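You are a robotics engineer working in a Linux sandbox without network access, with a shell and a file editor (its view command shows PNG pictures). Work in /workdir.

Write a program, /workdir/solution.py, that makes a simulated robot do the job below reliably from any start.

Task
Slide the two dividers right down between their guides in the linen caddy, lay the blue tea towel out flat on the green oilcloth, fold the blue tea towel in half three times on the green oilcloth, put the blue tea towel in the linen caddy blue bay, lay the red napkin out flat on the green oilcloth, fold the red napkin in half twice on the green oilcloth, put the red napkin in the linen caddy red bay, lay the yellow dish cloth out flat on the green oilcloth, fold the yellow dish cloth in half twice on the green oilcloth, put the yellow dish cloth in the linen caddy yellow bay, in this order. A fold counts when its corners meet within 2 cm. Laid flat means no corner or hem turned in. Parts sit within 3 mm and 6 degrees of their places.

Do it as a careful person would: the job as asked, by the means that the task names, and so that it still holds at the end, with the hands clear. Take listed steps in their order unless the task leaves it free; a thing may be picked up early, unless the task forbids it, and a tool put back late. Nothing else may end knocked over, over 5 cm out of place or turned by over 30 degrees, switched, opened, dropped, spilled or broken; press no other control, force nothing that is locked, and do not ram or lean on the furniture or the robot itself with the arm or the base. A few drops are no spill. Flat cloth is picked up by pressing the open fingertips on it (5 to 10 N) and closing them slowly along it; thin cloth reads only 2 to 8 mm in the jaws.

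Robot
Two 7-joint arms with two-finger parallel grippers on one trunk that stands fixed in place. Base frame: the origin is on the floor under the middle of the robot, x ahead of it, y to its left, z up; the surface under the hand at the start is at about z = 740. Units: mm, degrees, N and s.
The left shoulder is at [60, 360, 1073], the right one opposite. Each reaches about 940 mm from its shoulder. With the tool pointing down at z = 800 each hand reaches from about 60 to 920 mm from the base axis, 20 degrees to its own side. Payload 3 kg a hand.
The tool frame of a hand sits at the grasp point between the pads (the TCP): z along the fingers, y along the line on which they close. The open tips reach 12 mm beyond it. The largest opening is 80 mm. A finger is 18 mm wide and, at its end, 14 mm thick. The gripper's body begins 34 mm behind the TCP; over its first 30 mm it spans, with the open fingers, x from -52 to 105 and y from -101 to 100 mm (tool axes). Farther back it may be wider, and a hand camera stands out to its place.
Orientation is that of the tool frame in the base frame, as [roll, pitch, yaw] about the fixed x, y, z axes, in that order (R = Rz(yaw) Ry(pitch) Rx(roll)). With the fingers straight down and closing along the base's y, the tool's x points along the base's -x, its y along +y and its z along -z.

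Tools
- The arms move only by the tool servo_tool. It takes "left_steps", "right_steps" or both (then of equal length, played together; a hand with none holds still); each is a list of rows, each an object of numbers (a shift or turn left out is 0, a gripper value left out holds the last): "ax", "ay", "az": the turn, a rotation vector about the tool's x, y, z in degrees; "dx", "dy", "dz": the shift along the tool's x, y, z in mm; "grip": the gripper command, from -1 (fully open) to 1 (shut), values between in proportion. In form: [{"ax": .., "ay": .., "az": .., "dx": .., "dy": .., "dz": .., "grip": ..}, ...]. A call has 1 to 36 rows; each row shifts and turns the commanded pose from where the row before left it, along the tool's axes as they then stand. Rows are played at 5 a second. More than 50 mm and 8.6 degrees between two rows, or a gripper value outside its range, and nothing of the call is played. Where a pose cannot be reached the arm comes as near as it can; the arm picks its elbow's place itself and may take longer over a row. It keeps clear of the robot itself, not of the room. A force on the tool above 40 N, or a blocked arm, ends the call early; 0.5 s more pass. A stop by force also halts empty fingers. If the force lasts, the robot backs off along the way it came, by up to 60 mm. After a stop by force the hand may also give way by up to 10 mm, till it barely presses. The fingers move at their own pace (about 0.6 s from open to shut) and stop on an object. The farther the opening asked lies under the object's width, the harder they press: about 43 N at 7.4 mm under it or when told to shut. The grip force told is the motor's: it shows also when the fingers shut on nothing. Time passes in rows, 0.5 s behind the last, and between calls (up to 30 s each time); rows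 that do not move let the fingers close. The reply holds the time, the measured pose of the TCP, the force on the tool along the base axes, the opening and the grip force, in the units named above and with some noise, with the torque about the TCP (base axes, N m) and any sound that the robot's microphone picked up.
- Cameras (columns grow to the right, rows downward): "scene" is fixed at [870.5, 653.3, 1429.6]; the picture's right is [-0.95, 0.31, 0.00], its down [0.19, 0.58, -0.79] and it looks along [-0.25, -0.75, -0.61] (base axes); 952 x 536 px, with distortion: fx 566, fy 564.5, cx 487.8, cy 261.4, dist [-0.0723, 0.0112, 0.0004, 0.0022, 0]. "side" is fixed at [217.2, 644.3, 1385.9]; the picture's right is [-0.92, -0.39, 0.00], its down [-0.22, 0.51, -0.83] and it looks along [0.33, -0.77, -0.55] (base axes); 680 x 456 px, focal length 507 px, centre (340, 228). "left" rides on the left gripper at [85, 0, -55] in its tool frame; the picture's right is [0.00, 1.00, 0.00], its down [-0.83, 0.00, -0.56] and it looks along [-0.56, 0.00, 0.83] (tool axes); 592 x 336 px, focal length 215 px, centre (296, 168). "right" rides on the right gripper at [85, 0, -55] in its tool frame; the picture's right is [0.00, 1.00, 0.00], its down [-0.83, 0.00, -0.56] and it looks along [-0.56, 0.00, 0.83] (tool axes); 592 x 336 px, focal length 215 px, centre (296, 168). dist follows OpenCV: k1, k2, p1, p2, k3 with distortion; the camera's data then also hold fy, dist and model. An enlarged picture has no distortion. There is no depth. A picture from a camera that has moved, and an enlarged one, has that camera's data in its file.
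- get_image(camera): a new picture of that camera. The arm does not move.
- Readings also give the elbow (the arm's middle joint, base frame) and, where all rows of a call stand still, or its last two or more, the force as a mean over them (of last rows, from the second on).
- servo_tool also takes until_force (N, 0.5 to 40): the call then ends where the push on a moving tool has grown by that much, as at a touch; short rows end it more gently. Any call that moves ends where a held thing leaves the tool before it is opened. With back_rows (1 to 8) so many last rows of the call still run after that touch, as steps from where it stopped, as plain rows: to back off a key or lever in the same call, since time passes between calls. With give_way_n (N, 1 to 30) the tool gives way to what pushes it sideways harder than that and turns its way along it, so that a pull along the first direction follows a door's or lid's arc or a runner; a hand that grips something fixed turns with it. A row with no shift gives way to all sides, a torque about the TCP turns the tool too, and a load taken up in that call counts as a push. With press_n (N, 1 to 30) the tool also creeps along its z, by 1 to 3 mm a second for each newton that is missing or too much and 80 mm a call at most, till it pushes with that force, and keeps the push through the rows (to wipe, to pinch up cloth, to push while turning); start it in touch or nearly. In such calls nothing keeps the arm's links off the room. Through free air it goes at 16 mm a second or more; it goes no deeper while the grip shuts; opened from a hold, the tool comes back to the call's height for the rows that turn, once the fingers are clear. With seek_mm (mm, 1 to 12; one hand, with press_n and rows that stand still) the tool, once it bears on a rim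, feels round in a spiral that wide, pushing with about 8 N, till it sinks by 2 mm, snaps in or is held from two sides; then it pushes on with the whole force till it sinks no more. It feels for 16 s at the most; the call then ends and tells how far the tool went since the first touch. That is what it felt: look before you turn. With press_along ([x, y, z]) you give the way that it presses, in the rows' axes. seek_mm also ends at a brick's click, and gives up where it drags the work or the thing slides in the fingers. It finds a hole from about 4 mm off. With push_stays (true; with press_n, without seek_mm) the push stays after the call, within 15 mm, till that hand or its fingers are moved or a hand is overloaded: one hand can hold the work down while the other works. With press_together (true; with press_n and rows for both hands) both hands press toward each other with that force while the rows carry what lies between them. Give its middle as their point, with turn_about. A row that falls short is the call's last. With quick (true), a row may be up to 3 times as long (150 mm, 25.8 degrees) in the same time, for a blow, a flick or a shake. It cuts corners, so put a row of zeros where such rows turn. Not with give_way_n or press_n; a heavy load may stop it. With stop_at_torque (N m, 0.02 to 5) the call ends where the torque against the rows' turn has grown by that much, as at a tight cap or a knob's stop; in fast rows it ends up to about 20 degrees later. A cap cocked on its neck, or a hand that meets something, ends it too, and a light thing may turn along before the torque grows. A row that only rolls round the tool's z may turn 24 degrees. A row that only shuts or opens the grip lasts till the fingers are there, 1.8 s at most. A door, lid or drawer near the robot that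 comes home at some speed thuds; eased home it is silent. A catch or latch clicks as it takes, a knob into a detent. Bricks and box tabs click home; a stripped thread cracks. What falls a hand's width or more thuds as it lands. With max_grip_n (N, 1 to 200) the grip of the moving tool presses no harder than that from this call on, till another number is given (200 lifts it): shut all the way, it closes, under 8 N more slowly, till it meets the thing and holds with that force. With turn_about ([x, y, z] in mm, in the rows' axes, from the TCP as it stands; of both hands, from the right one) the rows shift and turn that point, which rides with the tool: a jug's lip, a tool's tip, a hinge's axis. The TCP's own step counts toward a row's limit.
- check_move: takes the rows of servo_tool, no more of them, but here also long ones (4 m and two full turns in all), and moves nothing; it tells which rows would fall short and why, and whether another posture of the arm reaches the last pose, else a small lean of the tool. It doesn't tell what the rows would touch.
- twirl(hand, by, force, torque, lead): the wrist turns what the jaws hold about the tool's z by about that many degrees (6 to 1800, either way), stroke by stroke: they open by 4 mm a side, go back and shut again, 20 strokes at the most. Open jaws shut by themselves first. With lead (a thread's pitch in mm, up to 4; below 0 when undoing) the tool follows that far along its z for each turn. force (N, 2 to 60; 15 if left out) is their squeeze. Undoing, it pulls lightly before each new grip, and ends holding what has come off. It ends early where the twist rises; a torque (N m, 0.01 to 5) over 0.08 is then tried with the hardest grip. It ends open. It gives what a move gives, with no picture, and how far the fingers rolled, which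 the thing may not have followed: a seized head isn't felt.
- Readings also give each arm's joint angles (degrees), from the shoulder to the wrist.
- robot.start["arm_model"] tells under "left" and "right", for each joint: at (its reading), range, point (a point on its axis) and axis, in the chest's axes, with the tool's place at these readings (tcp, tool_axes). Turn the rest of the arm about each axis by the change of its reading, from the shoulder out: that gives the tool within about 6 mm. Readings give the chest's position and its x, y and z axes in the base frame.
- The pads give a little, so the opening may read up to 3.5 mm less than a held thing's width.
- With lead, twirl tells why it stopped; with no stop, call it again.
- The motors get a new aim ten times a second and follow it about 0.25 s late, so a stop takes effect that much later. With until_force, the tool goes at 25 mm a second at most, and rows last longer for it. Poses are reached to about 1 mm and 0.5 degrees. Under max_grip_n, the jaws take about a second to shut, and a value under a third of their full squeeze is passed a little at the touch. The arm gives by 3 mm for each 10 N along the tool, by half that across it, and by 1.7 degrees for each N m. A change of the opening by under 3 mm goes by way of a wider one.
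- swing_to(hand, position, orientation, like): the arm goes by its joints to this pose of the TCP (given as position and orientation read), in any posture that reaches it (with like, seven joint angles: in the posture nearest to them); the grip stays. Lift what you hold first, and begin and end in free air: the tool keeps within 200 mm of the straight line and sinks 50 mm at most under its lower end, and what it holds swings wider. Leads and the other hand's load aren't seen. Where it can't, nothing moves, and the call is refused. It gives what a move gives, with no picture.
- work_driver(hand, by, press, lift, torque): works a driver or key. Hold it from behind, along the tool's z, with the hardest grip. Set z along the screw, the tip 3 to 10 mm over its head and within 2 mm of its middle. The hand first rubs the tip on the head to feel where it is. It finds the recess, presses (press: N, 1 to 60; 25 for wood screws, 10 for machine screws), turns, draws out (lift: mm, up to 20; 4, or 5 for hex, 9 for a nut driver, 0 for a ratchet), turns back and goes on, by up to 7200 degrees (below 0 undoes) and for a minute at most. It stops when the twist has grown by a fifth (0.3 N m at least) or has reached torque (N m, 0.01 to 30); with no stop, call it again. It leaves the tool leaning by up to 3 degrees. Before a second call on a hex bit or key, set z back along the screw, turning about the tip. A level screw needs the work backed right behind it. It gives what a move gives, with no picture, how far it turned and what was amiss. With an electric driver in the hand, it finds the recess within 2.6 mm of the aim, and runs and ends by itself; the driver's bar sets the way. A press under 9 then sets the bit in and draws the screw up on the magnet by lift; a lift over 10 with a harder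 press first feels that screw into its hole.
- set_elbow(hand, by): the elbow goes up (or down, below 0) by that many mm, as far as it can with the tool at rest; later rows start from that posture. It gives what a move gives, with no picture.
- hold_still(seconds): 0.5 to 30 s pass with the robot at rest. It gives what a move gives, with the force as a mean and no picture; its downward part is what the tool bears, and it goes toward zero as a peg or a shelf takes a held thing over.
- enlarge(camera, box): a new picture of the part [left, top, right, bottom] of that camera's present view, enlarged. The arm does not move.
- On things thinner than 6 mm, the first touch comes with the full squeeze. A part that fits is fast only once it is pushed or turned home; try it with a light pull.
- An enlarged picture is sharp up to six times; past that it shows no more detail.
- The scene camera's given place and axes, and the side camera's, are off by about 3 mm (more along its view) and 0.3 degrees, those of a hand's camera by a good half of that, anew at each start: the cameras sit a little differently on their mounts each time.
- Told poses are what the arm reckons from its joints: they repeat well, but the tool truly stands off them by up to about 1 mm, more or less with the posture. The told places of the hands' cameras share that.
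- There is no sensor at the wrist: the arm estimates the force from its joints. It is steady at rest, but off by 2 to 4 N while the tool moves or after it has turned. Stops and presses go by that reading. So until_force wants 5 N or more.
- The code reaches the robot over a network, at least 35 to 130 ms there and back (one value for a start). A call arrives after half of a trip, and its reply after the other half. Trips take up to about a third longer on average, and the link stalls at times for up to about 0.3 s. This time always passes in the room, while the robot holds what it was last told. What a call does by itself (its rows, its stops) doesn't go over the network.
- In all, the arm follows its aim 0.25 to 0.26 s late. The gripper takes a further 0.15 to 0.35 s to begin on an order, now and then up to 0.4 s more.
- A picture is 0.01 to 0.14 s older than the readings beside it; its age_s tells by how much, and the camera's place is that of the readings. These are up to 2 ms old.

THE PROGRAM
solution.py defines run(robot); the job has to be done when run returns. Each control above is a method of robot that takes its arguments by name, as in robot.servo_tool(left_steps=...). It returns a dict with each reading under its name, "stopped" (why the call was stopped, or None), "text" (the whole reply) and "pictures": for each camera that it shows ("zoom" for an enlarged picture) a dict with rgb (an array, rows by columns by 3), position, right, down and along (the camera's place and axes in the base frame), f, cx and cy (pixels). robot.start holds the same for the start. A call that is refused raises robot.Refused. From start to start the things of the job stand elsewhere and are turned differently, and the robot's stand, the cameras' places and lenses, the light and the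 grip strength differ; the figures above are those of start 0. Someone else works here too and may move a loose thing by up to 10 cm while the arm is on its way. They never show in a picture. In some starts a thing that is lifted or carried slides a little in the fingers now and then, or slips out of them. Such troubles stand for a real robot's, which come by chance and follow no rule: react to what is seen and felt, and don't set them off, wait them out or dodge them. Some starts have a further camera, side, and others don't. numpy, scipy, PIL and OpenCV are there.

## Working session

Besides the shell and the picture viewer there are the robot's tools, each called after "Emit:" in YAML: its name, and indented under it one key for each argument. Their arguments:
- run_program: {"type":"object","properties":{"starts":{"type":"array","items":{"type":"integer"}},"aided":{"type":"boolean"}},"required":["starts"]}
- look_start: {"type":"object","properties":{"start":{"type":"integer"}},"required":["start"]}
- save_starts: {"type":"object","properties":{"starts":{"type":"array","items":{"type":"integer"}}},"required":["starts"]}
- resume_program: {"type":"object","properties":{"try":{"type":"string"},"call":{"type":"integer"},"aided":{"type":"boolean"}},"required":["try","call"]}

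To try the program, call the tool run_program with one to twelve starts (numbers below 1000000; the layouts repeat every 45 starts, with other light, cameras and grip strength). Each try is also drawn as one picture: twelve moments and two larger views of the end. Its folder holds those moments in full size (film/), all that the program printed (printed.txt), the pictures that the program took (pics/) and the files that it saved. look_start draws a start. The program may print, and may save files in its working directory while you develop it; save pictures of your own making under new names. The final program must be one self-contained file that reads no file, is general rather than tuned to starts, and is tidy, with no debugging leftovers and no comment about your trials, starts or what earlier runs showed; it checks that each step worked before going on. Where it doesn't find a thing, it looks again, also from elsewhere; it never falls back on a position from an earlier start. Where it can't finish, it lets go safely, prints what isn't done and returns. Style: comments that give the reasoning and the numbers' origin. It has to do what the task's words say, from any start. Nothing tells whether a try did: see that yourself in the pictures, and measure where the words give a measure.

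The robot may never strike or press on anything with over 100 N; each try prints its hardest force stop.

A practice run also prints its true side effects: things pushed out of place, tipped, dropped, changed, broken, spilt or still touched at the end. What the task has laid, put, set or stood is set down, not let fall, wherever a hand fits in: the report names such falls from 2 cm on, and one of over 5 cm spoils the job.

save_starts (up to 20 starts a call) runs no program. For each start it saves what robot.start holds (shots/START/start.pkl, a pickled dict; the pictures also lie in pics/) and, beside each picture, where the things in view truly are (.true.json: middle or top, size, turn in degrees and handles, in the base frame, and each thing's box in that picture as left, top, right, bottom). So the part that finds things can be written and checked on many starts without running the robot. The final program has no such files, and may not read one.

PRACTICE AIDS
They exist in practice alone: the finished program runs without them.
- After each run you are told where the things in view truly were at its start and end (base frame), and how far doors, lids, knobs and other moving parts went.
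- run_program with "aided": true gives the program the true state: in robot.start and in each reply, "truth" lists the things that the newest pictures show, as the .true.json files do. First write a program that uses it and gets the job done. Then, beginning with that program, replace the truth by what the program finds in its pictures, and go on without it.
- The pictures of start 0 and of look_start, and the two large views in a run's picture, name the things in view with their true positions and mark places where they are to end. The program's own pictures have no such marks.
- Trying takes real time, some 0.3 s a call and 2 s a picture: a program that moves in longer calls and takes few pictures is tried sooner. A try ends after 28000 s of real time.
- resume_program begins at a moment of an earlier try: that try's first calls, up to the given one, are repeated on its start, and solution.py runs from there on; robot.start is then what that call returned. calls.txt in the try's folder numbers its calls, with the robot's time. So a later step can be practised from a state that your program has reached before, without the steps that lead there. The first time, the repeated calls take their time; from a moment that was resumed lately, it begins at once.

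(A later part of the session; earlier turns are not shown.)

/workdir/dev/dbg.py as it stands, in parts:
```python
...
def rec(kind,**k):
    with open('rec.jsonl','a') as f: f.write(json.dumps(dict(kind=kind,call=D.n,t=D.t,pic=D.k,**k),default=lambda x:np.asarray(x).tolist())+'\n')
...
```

View /workdir/view/a.png

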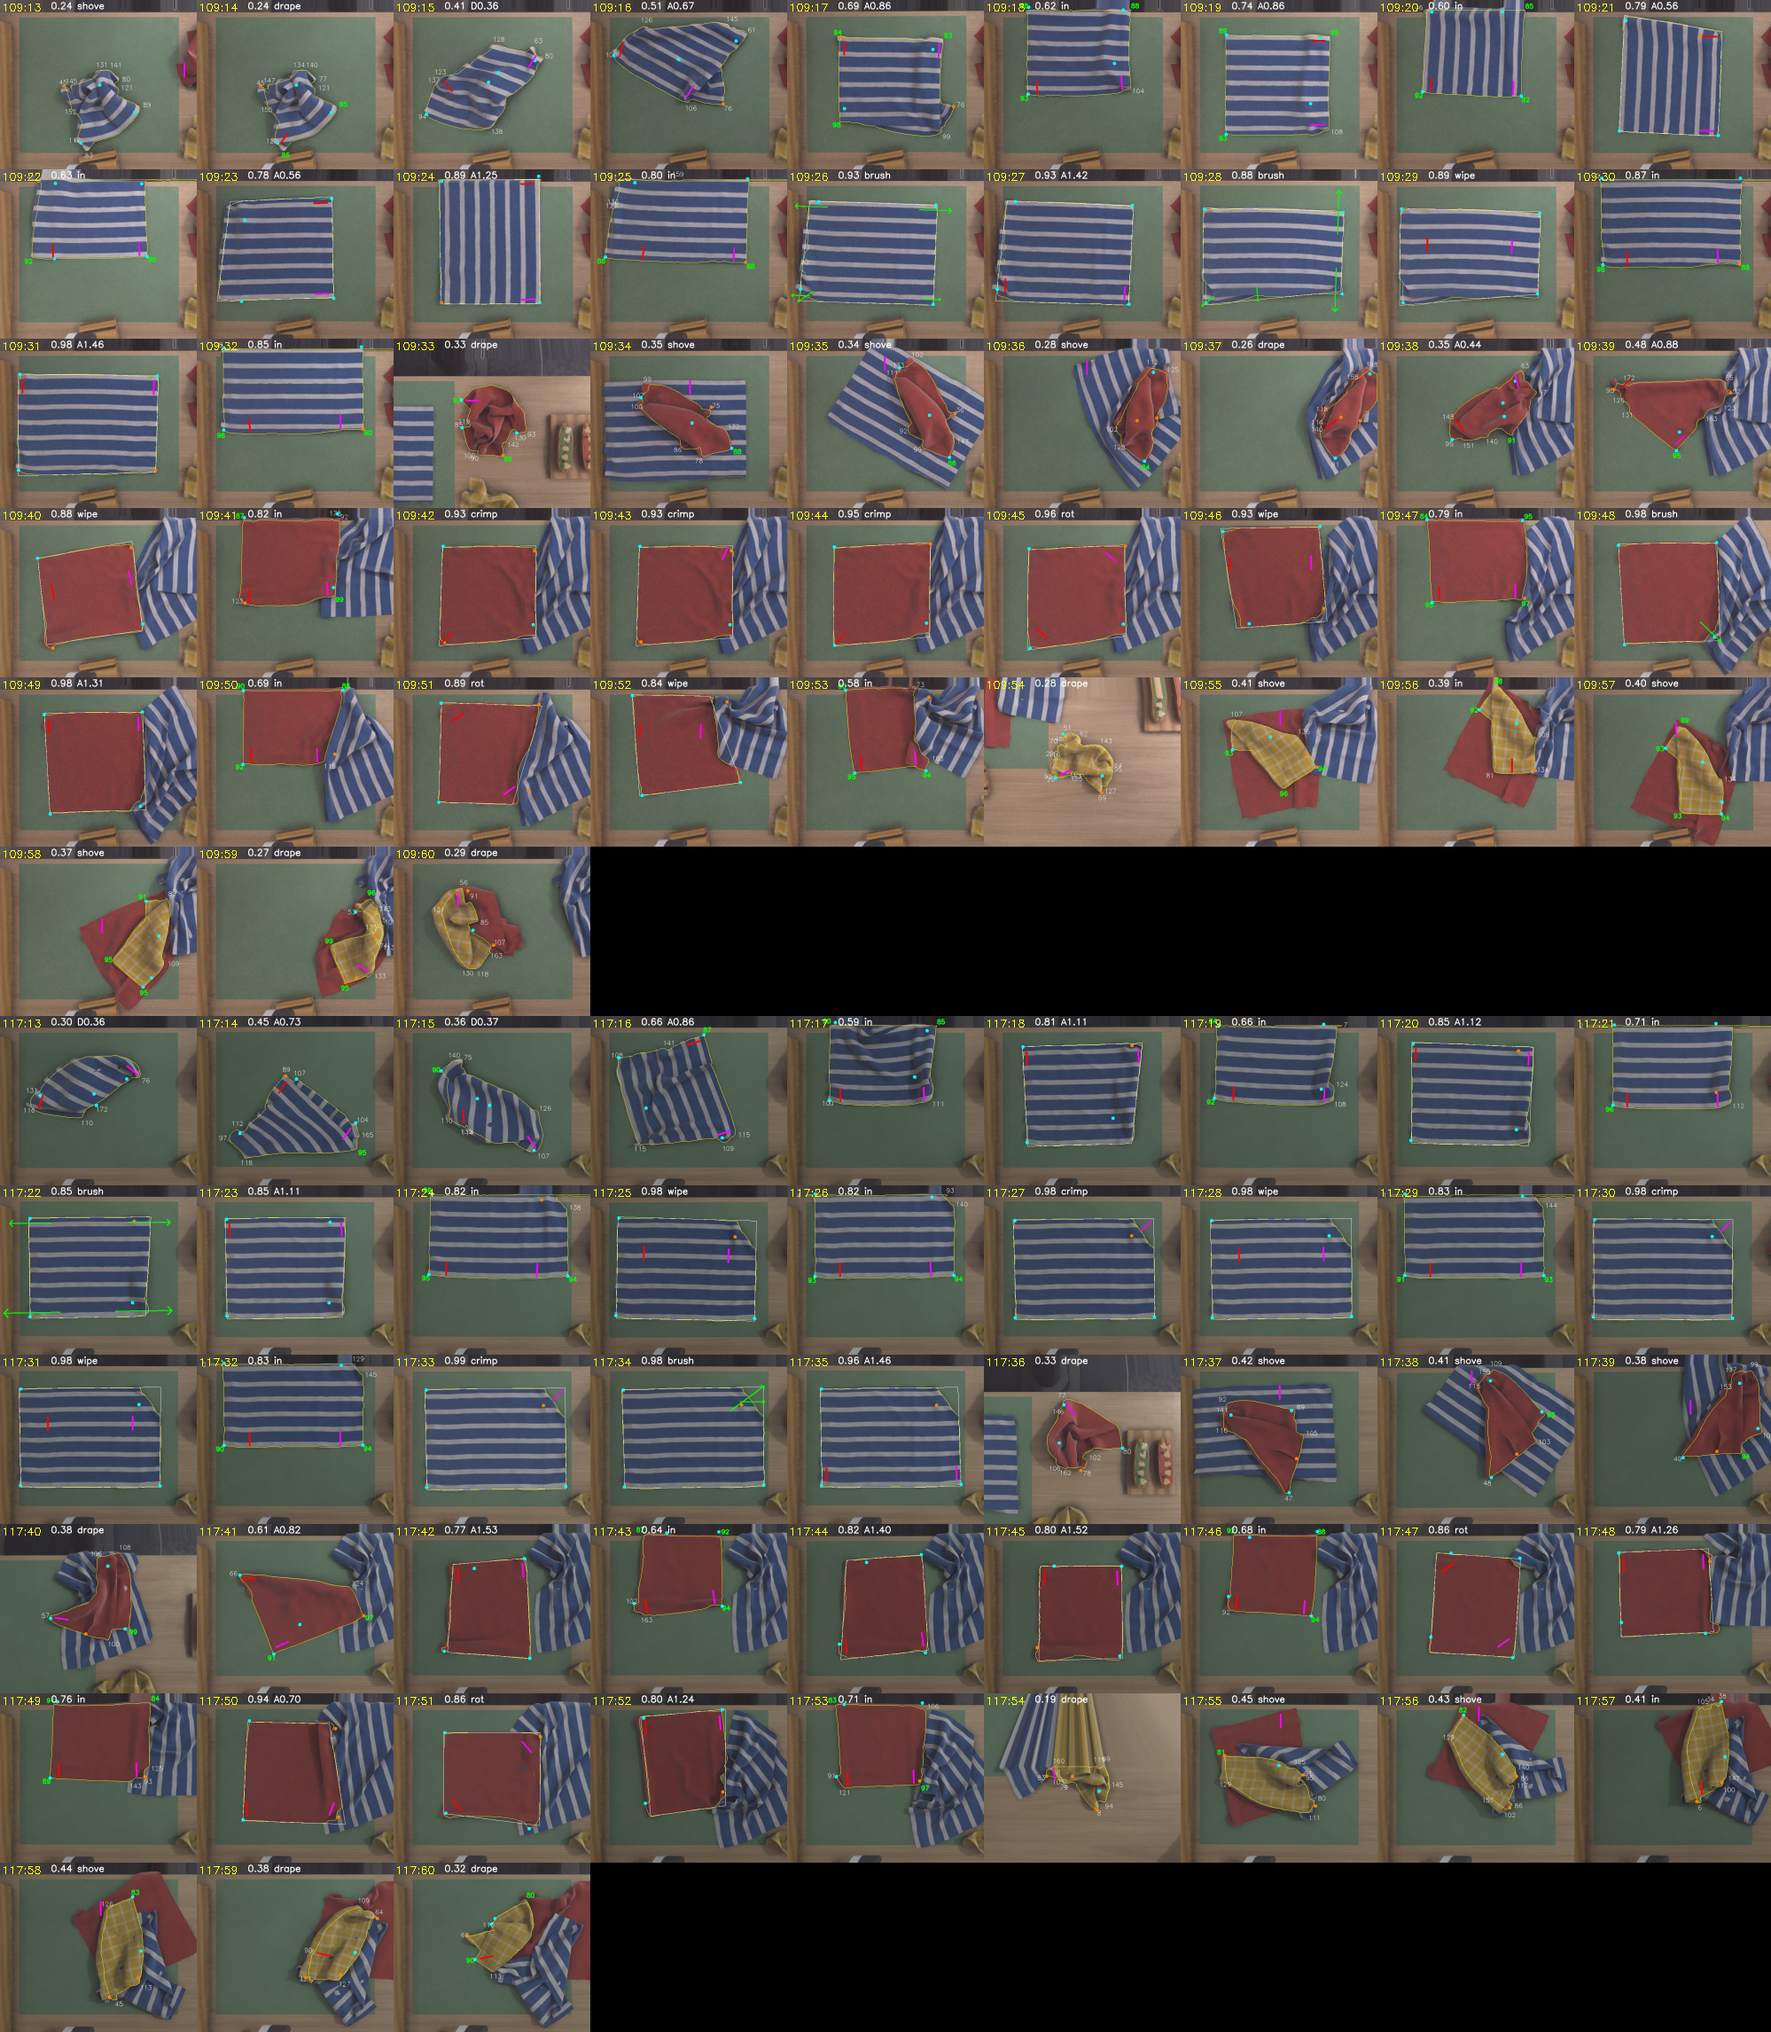

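```bash
cd /workdir && python3 - <<'E'
import json,glob,numpy as np
np.set_printoptions(precision=0,suppress=True,linewidth=220)
for d in sorted(glob.glob('runs/068_start*')):
    O=None
    for l in open(d+'/rec.jsonl'):
        r=json.loads(l); o=r.get('opt',{})
        if r['kind']=='fold' and 'edge' in o and not isinstance(o['edge'],bool):
            print(d[-3:],round(o['edge'],1),end=' | '); break
print()
for d in sorted(glob.glob('runs/06[1-8]_start*')):
    for l in open(d+'/rec.jsonl'):
        r=json.loads(l); o=r.get('opt',{})
        if r['kind']=='stow' or r['kind']=='miss':
            f=lambda k:' '.join(f'({c[0]:.0f},{c[1]:.0f},{c[2]-740:.0f})' for c in k)
            print(d[5:],r['kind'],r['name'][0],'g',o.get('gaps'),o.get('upgap'),'ov',o.get('over'),'in',o.get('inset'),r.get('errs0',[0])[-1],r.get('errs',[0])[-1],'edge',round(o.get('edge',0)))
            for k in ('slid','shut','up','laid'):
                if k in o: print('     ',k,f(o[k]))
            if 'after' in r: print('      after',f(r['after']),'bay',np.array(r['bay']))
E
```

```text
103 354.8 | 108 307.5 | 119 309.0 | t90 358.2 | t91 308.0 | t93 355.5 | t94 308.0 | t95 309.2 | t97 306.2 | 
064_start2 stow y g [3.8] 3.8 ov None in None 17 10 edge 356
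      slid (358,18,5) (357,18,1) (347,15,11) (342,15,-4)
      shut (358,17,17) (352,15,10) (365,12,34) (347,13,29)
      up (446,16,201) (433,10,199) (462,6,215) (440,11,217)
      laid (440,-381,38) (430,-384,34) (455,-388,50) (434,-385,52)
      after (409,-381,14) (409,-380,7) (414,-385,37) (404,-387,31) bay [ 476. -445.]
065_start3 stow b g [9.8] 3.1 ov None in None 33 58 edge 356
      slid (358,35,1) (386,21,5) (379,19,4) (355,32,4)
      shut (357,32,9) (387,20,7) (379,18,6) (358,29,14)
      up (421,25,1) (420,12,27) (435,13,5) (418,23,2)
      laid (566,-353,7) (526,-395,11) (560,-375,12) (559,-357,17)
      after (566,-353,7) (526,-395,11) (560,-375,12) (559,-357,17) bay [ 476. -445.]
066_start3 stow b g [4.3] 3.9 ov None in None 22 20 edge 356
      slid (345,-98,14) (349,-108,20) (335,-91,3) (330,-96,-6)
      shut (353,-94,16) (357,-108,16) (344,-90,3) (338,-95,-1)
      up (391,-64,6) (389,-77,6) (387,-54,3) (380,-59,1)
      laid (453,-323,55) (443,-326,55) (461,-316,32) (456,-318,22)
      after (454,-321,54) (444,-324,54) (462,-315,32) (457,-318,22) bay [ 476. -445.]
067_start3 stow b g [8.2] 7.4 ov 19 in 42 20 22 edge 356
      slid (347,-44,8) (347,-30,8) (352,-24,9) (340,-38,11)
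      shut (354,-43,29) (351,-29,27) (358,-22,29) (352,-37,37)
      up (450,-43,233) (446,-30,232) (455,-22,231) (450,-38,241)
      laid (519,-474,51) (533,-471,53) (540,-479,52) (524,-474,61)
      after (518,-524,15) (533,-520,11) (537,-536,17) (524,-537,26) bay [ 476. -445.]
068_start108 miss r g [3.0] None ov 19 in 46 0 0 edge 308
      slid (290,-23,12) (323,-11,6) (315,-11,2) (338,-27,17)
      shut (314,-21,29) (318,-11,6) (310,-11,2) (328,-30,16)
068_start108 stow r g [3.5] 3.0 ov 25 in 46 45 61 edge 308
      slid (283,-19,10) (318,-10,7) (310,-9,2) (335,-26,18)
      shut (301,-21,40) (312,-11,13) (302,-12,4) (328,-27,20)
      up (399,-20,247) (394,-11,211) (389,-11,212) (421,-27,217)
      laid (726,-383,62) (720,-379,29) (714,-379,27) (747,-391,33)
      after (675,-384,10) (705,-376,11) (702,-379,9) (736,-381,26) bay [ 765. -446.]
068_start108 stow y g [4.1] 3.8 ov 22 in 36 27 138 edge 308
      slid (292,-30,7) (291,-36,6) (316,-27,3) (319,-24,1)
      shut (310,-38,44) (301,-47,36) (308,-28,4) (312,-25,1)
      up (411,-36,238) (402,-47,235) (384,-12,1) (392,-11,1)
      laid (563,-391,63) (553,-401,61) (622,-352,29) (636,-352,24)
      after (507,-391,25) (507,-400,22) (622,-352,29) (636,-352,23) bay [ 588. -446.]
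068_start93 stow r g [4.0] 4.0 ov 19 in 46 19 22 edge 356
      slid (342,-7,-1) (343,-18,25) (332,-16,21) (349,-9,8)
      shut (347,-8,21) (368,-18,34) (361,-22,37) (353,-10,21)
      up (440,-8,215) (468,-20,219) (463,-24,225) (450,-9,210)
      laid (786,-370,46) (812,-382,50) (807,-385,56) (792,-370,43)
      after (756,-370,8) (752,-379,27) (740,-381,25) (760,-372,13) bay [ 814. -447.]
068_start93 stow y g [5.4] 4.3 ov 22 in 46 18 20 edge 356
      slid (334,-22,1) (342,-21,5) (333,-28,7) (353,-27,8)
      shut (343,-24,19) (348,-23,21) (349,-29,33) (356,-27,19)
      up (448,-21,209) (451,-22,210) (448,-29,219) (456,-28,204)
      laid (609,-384,49) (610,-385,48) (607,-392,58) (615,-390,44)
      after (568,-384,12) (571,-384,13) (567,-392,13) (587,-388,14) bay [ 636. -450.]
```

```bash
cd /workdir && cat > dev/an71.py <<'E'
import json,sys,glob,numpy as np
np.set_printoptions(precision=0,suppress=True,linewidth=220)
# page turns: x of the corners relative to the table edge at each stage (flap corners first)
for d in sorted(glob.glob(f'runs/{sys.argv[1]}_start*')):
    for l in open(d+'/rec.jsonl'):
        r=json.loads(l); o=r.get('opt',{})
        if r['kind']!='fold' or r['layers']==1 or 'turned' not in o or f"{r['name'][0]}{r['layers']}" not in sys.argv[2]: continue
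        e=o['edge']; S={k:np.array(o[k]) for k in ('slid','shut','laid','turned')}; S['after']=np.array(r['after'])
        s=S['slid']; hy=np.mean([h[1] for h in o['hold']])
        idx=sorted(range(4),key=lambda i:(s[i,0]>e+60,s[i,1]>hy and len(o['hold'])==2,S['shut'][i,2] if s[i,0]<e+60 else s[i,2]))
        f=lambda k:' '.join(f'({S[k][i,0]-e:.0f},{S[k][i,1]-hy:.0f},{S[k][i,2]-740:.0f})' for i in idx)
        print(d[5:].replace('_start',':'),r['name'][0],r['layers'],'g',o['gaps'],'ov',o['over'],'sh',o.get('short'),'reach',np.array(o['reach']),'L',np.array(r['l1']),'e',r['errs'][1],r['errs'][-1])
        for k in sys.argv[3].split(','): print('    ',k[:4],f(k))
E
python3 dev/an71.py '06[1-8]' r2,y2 slid,shut,laid,after; python3 dev/an71.py '068' b4 slid,shut,laid,after
```

```text
068:103 b 4 g [4.0] ov 22 sh 40 reach [ -5. 293.] L [199. 144. 127. 159.] e 46 105
     slid (13,-67,3) (12,-15,42) (292,10,2) (252,35,22)
     shut (-2,-68,1) (19,-19,46) (281,3,1) (241,30,23)
     laid (251,-68,17) (265,-11,28) (281,3,1) (240,31,20)
     afte (251,-75,12) (276,-10,1) (282,5,1) (243,30,5)
068:103 b 4 g [4.3] ov 19 sh 40 reach [  1. 299.] L [120. 152.  87. 167.] e 21 36
     slid (-8,-54,25) (-10,-28,29) (266,-34,24) (258,-10,25)
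     shut (-3,-70,14) (10,-59,37) (258,-36,21) (250,-11,25)
     laid (276,-29,14) (274,-1,31) (257,-35,15) (258,-6,7)
     afte (277,-24,1) (288,-14,1) (260,-37,8) (258,-5,8)
068:119 b 4 g [4.0] ov 19 sh 40 reach [-11. 304.] L [126. 149. 118. 154.] e 17 36
     slid (1,-44,3) (1,-23,12) (290,-20,3) (283,-5,6)
     shut (-3,-42,15) (6,-25,23) (286,-21,3) (280,-7,6)
     laid (253,-40,33) (253,-23,35) (287,-21,4) (281,-4,5)
     afte (269,-38,5) (276,-20,12) (288,-20,4) (282,-4,4)
068:90 b 4 g [3.6] ov 22 sh 40 reach [284.  97.] L [115. 140. 114. 167.] e 11 35
     slid (-11,-31,0) (-13,-21,19) (283,-26,9) (279,-25,12)
     shut (-13,-33,21) (-9,-21,38) (274,-36,8) (268,-36,11)
     laid (227,-28,48) (242,-19,58) (273,-37,8) (267,-37,14)
     afte (279,-29,20) (295,-15,5) (273,-38,9) (268,-37,10)
068:90 b 4 g [4.0] ov 19 sh 40 reach [-16. 298.] L [104. 146. 108. 157.] e 10 22
     slid (-0,-46,8) (-5,-32,12) (285,-37,5) (280,-28,20)
     shut (-3,-47,20) (-4,-34,35) (277,-37,5) (271,-29,20)
     laid (235,-44,37) (242,-31,49) (276,-37,6) (268,-29,20)
     afte (265,-41,18) (281,-26,14) (276,-37,6) (272,-31,13)
068:91 b 4 g [4.0] ov 22 sh 40 reach [  4. 295.] L [122. 149. 123. 163.] e 12 25
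     slid (-6,-48,1) (-7,-32,16) (275,-37,5) (263,-29,16)
     shut (-8,-45,21) (-1,-38,33) (272,-37,5) (261,-30,15)
     laid (219,-41,45) (243,-37,47) (272,-38,7) (260,-31,14)
     afte (271,-44,14) (285,-29,4) (272,-38,4) (261,-34,6)
068:91 b 4 g [4.3] ov 19 sh 40 reach [  4. 296.] L [130. 157. 121. 163.] e 17 27
     slid (-8,-42,1) (-5,-28,5) (274,-32,9) (275,-22,22)
     shut (1,-42,27) (0,-24,37) (269,-32,9) (269,-23,21)
     laid (250,-40,43) (249,-23,50) (268,-31,11) (274,-26,12)
     afte (290,-42,8) (298,-23,2) (273,-33,5) (281,-23,1)
068:94 b 4 g [4.6] ov 22 sh 40 reach [ -3. 301.] L [114. 146. 119. 155.] e 11 24
     slid (-14,-35,-2) (-13,-21,7) (279,-35,6) (275,-18,8)
     shut (-5,-36,31) (-2,-20,37) (277,-39,6) (273,-23,8)
     laid (242,-36,49) (244,-20,52) (273,-41,7) (270,-25,9)
     afte (280,-34,11) (285,-18,10) (278,-41,5) (276,-24,7)
068:95 b 4 g [3.6] ov 22 sh 40 reach [ 13. 300.] L [221. 153. 123. 168.] e 23 94
     slid (32,-73,1) (24,-66,11) (300,21,1) (280,24,11)
     shut (9,-70,1) (10,-61,18) (289,14,1) (270,19,11)
     laid (243,-69,10) (259,-56,17) (285,12,1) (272,17,6)
     afte (244,-70,8) (263,-57,1) (285,12,1) (274,19,3)
068:95 b 4 g [4.6] ov 22 sh 40 reach [273. 118.] L [129. 148. 121. 162.] e 18 36
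     slid (-9,-37,9) (-8,-20,17) (281,-36,3) (264,-21,21)
     shut (-11,-36,24) (-2,-21,31) (272,-41,3) (253,-31,20)
     laid (228,-32,46) (240,-21,45) (263,-46,3) (243,-34,23)
     afte (264,-37,23) (277,-17,8) (263,-47,4) (246,-35,20)
068:97 b 4 g [4.4] ov 19 sh 40 reach [ -4. 303.] L [117. 149. 111. 158.] e 12 24
     slid (-0,-50,1) (3,-39,5) (279,-36,2) (289,-22,5)
     shut (-2,-50,23) (2,-39,25) (272,-37,2) (281,-25,5)
     laid (255,-50,38) (255,-38,39) (269,-37,3) (279,-22,5)
     afte (278,-46,8) (281,-34,7) (269,-37,3) (279,-22,6)
068:97 b 4 g [4.2] ov 22 sh 40 reach [-11. 302.] L [107. 150. 125. 152.] e 7 22
     slid (10,-36,6) (-2,-47,1) (280,-41,5) (281,-18,16)
     shut (6,-37,13) (-5,-46,22) (275,-42,4) (276,-19,17)
     laid (250,-33,27) (245,-44,41) (270,-43,3) (270,-21,15)
     afte (272,-28,13) (276,-40,16) (272,-43,2) (273,-21,11)
068:97 b 4 g [4.2] ov 19 sh 40 reach [ -1. 299.] L [108. 152. 110. 163.] e 10 22
     slid (3,-43,1) (-7,-31,11) (283,-38,8) (279,-28,9)
     shut (-5,-43,20) (1,-33,35) (277,-38,8) (272,-29,9)
     laid (238,-44,40) (249,-33,50) (273,-38,8) (269,-29,9)
     afte (271,-40,20) (289,-27,9) (274,-38,3) (271,-28,5)Traceback (most recent call last):
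  File "/workdir/dev/an71.py", line 9, in <module>
    s=S['slid']; hy=np.mean([h[1] for h in o['hold']])
                             ~^^^
TypeError: 'float' object is not subscriptable
```

```bash
cd /workdir && sed -i "s/hy=np.mean(\[h\[1\] for h in o\['hold'\]\])/o['hold']=np.atleast_2d(o['hold']); hy=o['hold'][:,1].mean()/" dev/an71.py && python3 dev/an71.py '06[1-8]' r2,y2 slid,shut,laid,after;  python3 dev/an71.py '068' b2 slid,laid,after
```

```text
068:103 b 2 g [4.0, 4.3] ov 22 sh 32 reach [204.   2.] L [291. 121. 299. 119.] e 52 290
     slid (-15,-152,-11) (-17,-150,2) (-18,141,3) (-17,142,6)
     laid (141,-147,22) (143,-146,27) (152,112,35) (160,126,57)
     afte (147,-138,42) (198,-150,4) (163,110,26) (203,140,1)
068:103 b 2 g [4.3, 5.0] ov 22 sh 32 reach [206.  -4.] L [302. 105. 296.  90.] e 28 278
     slid (-15,-153,-5) (-16,-153,6) (-19,137,-1) (-19,140,3)
     laid (144,-150,25) (150,-148,32) (152,120,28) (158,121,43)
     afte (152,-148,29) (180,-146,25) (159,122,25) (184,128,21)
068:119 b 2 g [3.6, 4.3] ov 19 sh 32 reach [205.  -1.] L [307. 106. 300. 127.] e 20 289
     slid (-15,-144,1) (-15,-144,4) (-13,145,7) (-17,149,12)
     laid (157,-130,40) (165,-127,56) (156,146,34) (164,146,47)
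     afte (184,-137,15) (204,-138,4) (173,147,6) (190,151,4)
068:90 b 2 g [2.4, 4.0] ov 22 sh 32 reach [204.   1.] L [309. 102. 298. 123.] e 9 293
     slid (-17,-146,-3) (-19,-141,4) (-16,150,-6) (-13,152,-4)
     laid (140,-141,27) (153,-132,40) (146,138,44) (157,145,43)
     afte (189,-143,23) (197,-139,12) (185,147,12) (187,150,9)
068:90 b 2 g [2.8, 3.2] ov 19 sh 32 reach [205.  -1.] L [300.  99. 297. 114.] e 13 290
     slid (-13,-148,3) (-10,-146,7) (-11,144,-6) (-14,146,12)
     laid (158,-143,38) (162,-138,43) (148,134,43) (169,139,41)
     afte (190,-143,13) (202,-137,10) (175,142,20) (184,147,5)
068:91 b 2 g [3.4, 3.9] ov 22 sh 32 reach [206.  -1.] L [293. 121. 297. 124.] e 15 282
     slid (-17,-150,-3) (-17,-147,1) (-19,143,1) (-15,148,4)
     laid (151,-140,33) (164,-133,55) (154,134,36) (167,130,63)
     afte (185,-143,17) (200,-144,1) (193,136,14) (208,138,5)
068:91 b 2 g [3.4, 3.0] ov 22 sh 32 reach [206.   1.] L [295. 122. 299. 122.] e 15 288
     slid (-15,-146,-3) (-15,-150,-1) (-17,148,-1) (-13,141,3)
     laid (152,-139,41) (160,-145,50) (139,135,26) (144,131,50)
     afte (184,-143,5) (198,-148,1) (185,140,25) (200,140,8)
068:94 b 2 g [3.2, 2.9] ov 19 sh 32 reach [204.   1.] L [299. 108. 303. 116.] e 16 290
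     slid (-14,-148,-3) (-16,-149,1) (-14,146,-4) (-16,148,-2)
     laid (157,-139,43) (162,-138,51) (157,138,41) (160,136,50)
     afte (184,-146,8) (199,-146,1) (181,143,8) (197,142,7)
068:95 b 2 g [3.6, 2.9] ov 19 sh 32 reach [206.  -2.] L [297. 122. 305. 109.] e 19 291
     slid (-12,-148,1) (-10,-145,8) (-13,145,4) (-14,146,6)
     laid (151,-142,40) (168,-137,37) (160,126,45) (169,132,61)
     afte (182,-148,10) (190,-145,1) (191,132,15) (207,142,1)
068:95 b 2 g [3.6, 3.8] ov 22 sh 32 reach [207.  -3.] L [298. 114. 307. 123.] e 24 284
     slid (-16,-148,-3) (-15,-146,4) (-19,143,-3) (-19,146,-1)
     laid (158,-127,50) (170,-126,52) (142,127,22) (156,137,52)
     afte (184,-137,17) (199,-140,11) (181,132,24) (202,144,3)
068:97 b 2 g [3.1, 2.7] ov 22 sh 32 reach [205.  -0.] L [302. 108. 304. 110.] e 18 293
     slid (-15,-142,1) (-14,-144,3) (-15,154,0) (-15,146,3)
     laid (157,-131,46) (159,-133,50) (157,148,41) (164,135,40)
     afte (187,-135,5) (198,-139,1) (178,153,4) (191,141,3)
068:97 b 2 g [4.0, 3.8] ov 22 sh 32 reach [205.   1.] L [303. 112. 302. 116.] e 23 290
     slid (-13,-143,-6) (-15,-144,1) (-10,151,-7) (-12,150,-1)
     laid (155,-129,40) (160,-135,51) (150,147,37) (163,136,54)
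     afte (193,-127,6) (204,-139,1) (174,149,16) (197,148,6)
068:97 b 2 g [2.7, 3.1] ov 19 sh 32 reach [205.  -1.] L [297. 105. 302. 113.] e 13 290
     slid (-13,-145,-1) (-9,-136,15) (-13,146,2) (-14,149,3)
     laid (159,-139,43) (162,-131,46) (154,142,38) (159,144,44)
     afte (183,-142,13) (193,-133,1) (185,144,9) (194,148,8)Traceback (most recent call last):
  File "/workdir/dev/an71.py", line 12, in <module>
    print(d[5:].replace('_start',':'),r['name'][0],r['layers'],'g',o['gaps'],'ov',o['over'],'sh',o.get('short'),'reach',np.array(o['reach']),'L',np.array(r['l1']),'e',r['errs'][1],r['errs'][-1])
                                                                                  ~^^^^^^^^
KeyError: 'over'
```

```bash
cd /workdir && sed -i "s/o\['over'\]/o.get('over')/; s/np.array(o\['reach'\])/np.array(o.get('reach',0))/" dev/an71.py && python3 dev/an71.py '06[1-8]' r2,y2 slid,shut,laid,after;  python3 dev/an71.py '06[1-7]' b2,b4 slid,laid,after; grep -n "'over'\|hold=" old/ctx13/65_fold_B.py | cut -c1-150
```

```text
064:2 y 2 g [2.9] ov None sh 24 reach 256.58494841131096 L [128. 127. 130. 132.] e 6 17
     slid (-14,-38,-5) (-7,-39,7) (240,-37,1) (239,-37,6)
     shut (-8,-36,24) (3,-37,29) (234,-39,1) (234,-40,7)
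     laid (208,-37,34) (227,-34,33) (230,-41,1) (229,-42,6)
     afte (241,-37,14) (247,-39,1) (230,-41,1) (230,-41,4)
068:108 r 2 g [2.7] ov 22 sh 36 reach [  -0. -295.] L [147. 130. 151. 162.] e 18 43
     slid (-14,-39,-9) (-16,-38,-10) (274,-40,5) (256,-44,12)
     shut (-6,-30,8) (-10,-34,25) (262,-44,4) (246,-46,12)
     laid (226,-30,22) (234,-32,40) (260,-45,2) (244,-46,16)
     afte (240,-33,21) (282,-32,13) (258,-45,3) (250,-47,6)
068:108 y 2 g [3.2] ov 22 sh 36 reach [  -1. -258.] L [125. 139. 134. 143.] e 5 27
     slid (-16,-38,-12) (-14,-36,-7) (234,-39,1) (234,-37,2)
     shut (-12,-13,11) (-12,-24,15) (218,-42,1) (220,-40,3)
     laid (184,-23,27) (194,-29,37) (216,-42,1) (220,-39,6)
     afte (242,-38,16) (242,-33,14) (216,-42,1) (220,-40,2)
068:93 r 2 g [3.0] ov 25 sh 36 reach [295.   6.] L [143. 130. 148. 144.] e 8 19
     slid (-18,-41,-7) (-22,-31,-8) (276,-39,1) (264,-37,9)
     shut (-14,-33,15) (-8,-29,19) (262,-45,1) (250,-42,9)
     laid (222,-33,32) (228,-29,35) (262,-45,2) (252,-41,13)
     afte (260,-37,25) (270,-37,19) (262,-45,1) (254,-45,7)
068:93 y 2 g [3.2] ov 22 sh 36 reach [   2. -258.] L [124. 129. 126. 135.] e 8 18
     slid (-12,-34,1) (-20,-35,3) (244,-36,7) (236,-35,8)
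     shut (-0,-32,22) (-4,-32,36) (242,-36,7) (234,-36,7)
     laid (206,-29,33) (214,-26,44) (238,-38,7) (230,-38,8)
     afte (220,-34,10) (238,-32,10) (238,-38,6) (230,-39,7)
065:3 b 2 g [2.7] ov None sh 36 reach 387.8673911786194 L [156. 221. 146. 213.] e 8 27
     slid (-16,-31,8) (-14,-29,9) (396,-43,1) (397,-40,5)
     laid (334,-29,43) (345,-25,42) (390,-46,1) (391,-43,5)
     afte (365,-38,7) (372,-34,4) (390,-46,1) (392,-43,6)
065:3 b 4 g [8.6] ov None sh 36 reach 216.34359164856963 L [148. 109. 159. 120.] e 9 33
     slid (196,-79,1) (177,-67,4) (197,-76,6) (169,-70,7)
     laid (191,-76,1) (168,-64,4) (192,-73,6) (160,-68,7)
     afte (191,-76,1) (168,-64,4) (192,-74,3) (160,-68,6)
066:3 b 2 g [2.7] ov None sh 36 reach 294.56256138533763 L [205. 158. 206. 143.] e 8 27
     slid (-8,-36,-14) (-19,-32,-1) (276,-35,1) (269,-30,5)
     laid (230,-34,14) (233,-28,47) (274,-36,1) (267,-32,5)
     afte (252,-36,21) (273,-30,31) (279,-35,1) (271,-31,4)
066:3 b 4 g [4.3] ov None sh 46 reach 204.45635911281784 L [186. 127. 160.  89.] e 11 22
     slid (202,63,1) (195,57,4) (195,47,25) (191,53,34)
     laid (189,63,1) (183,57,4) (173,62,16) (171,74,20)
     afte (189,63,1) (183,57,4) (174,63,15) (171,75,18)
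067:3 b 2 g [3.5, 3.1] ov 19 sh 36 reach 203.92782880499254 L [298. 112. 301. 110.] e 13 290
     slid (-16,-147,-3) (-12,-140,1) (-12,148,-3) (-8,149,0)
     laid (149,-140,47) (154,-132,48) (153,129,47) (157,140,47)
     afte (181,-145,8) (192,-139,1) (174,139,16) (184,145,13)
067:3 b 4 g [4.3] ov 19 sh 40 reach 298.8412278879819 L [110. 150. 113. 157.] e 9 20
     slid (-3,-46,2) (-9,-33,8) (281,-35,13) (275,-25,16)
     laid (246,-46,36) (251,-32,45) (275,-37,12) (272,-25,14)
     afte (271,-45,8) (281,-29,11) (277,-38,8) (274,-25,8)
103:        D.opt.update(slid=own(D.last[1].name), edge=self.bench.table_edge, hold=goal + offset, reach=reach)   #DBG
```

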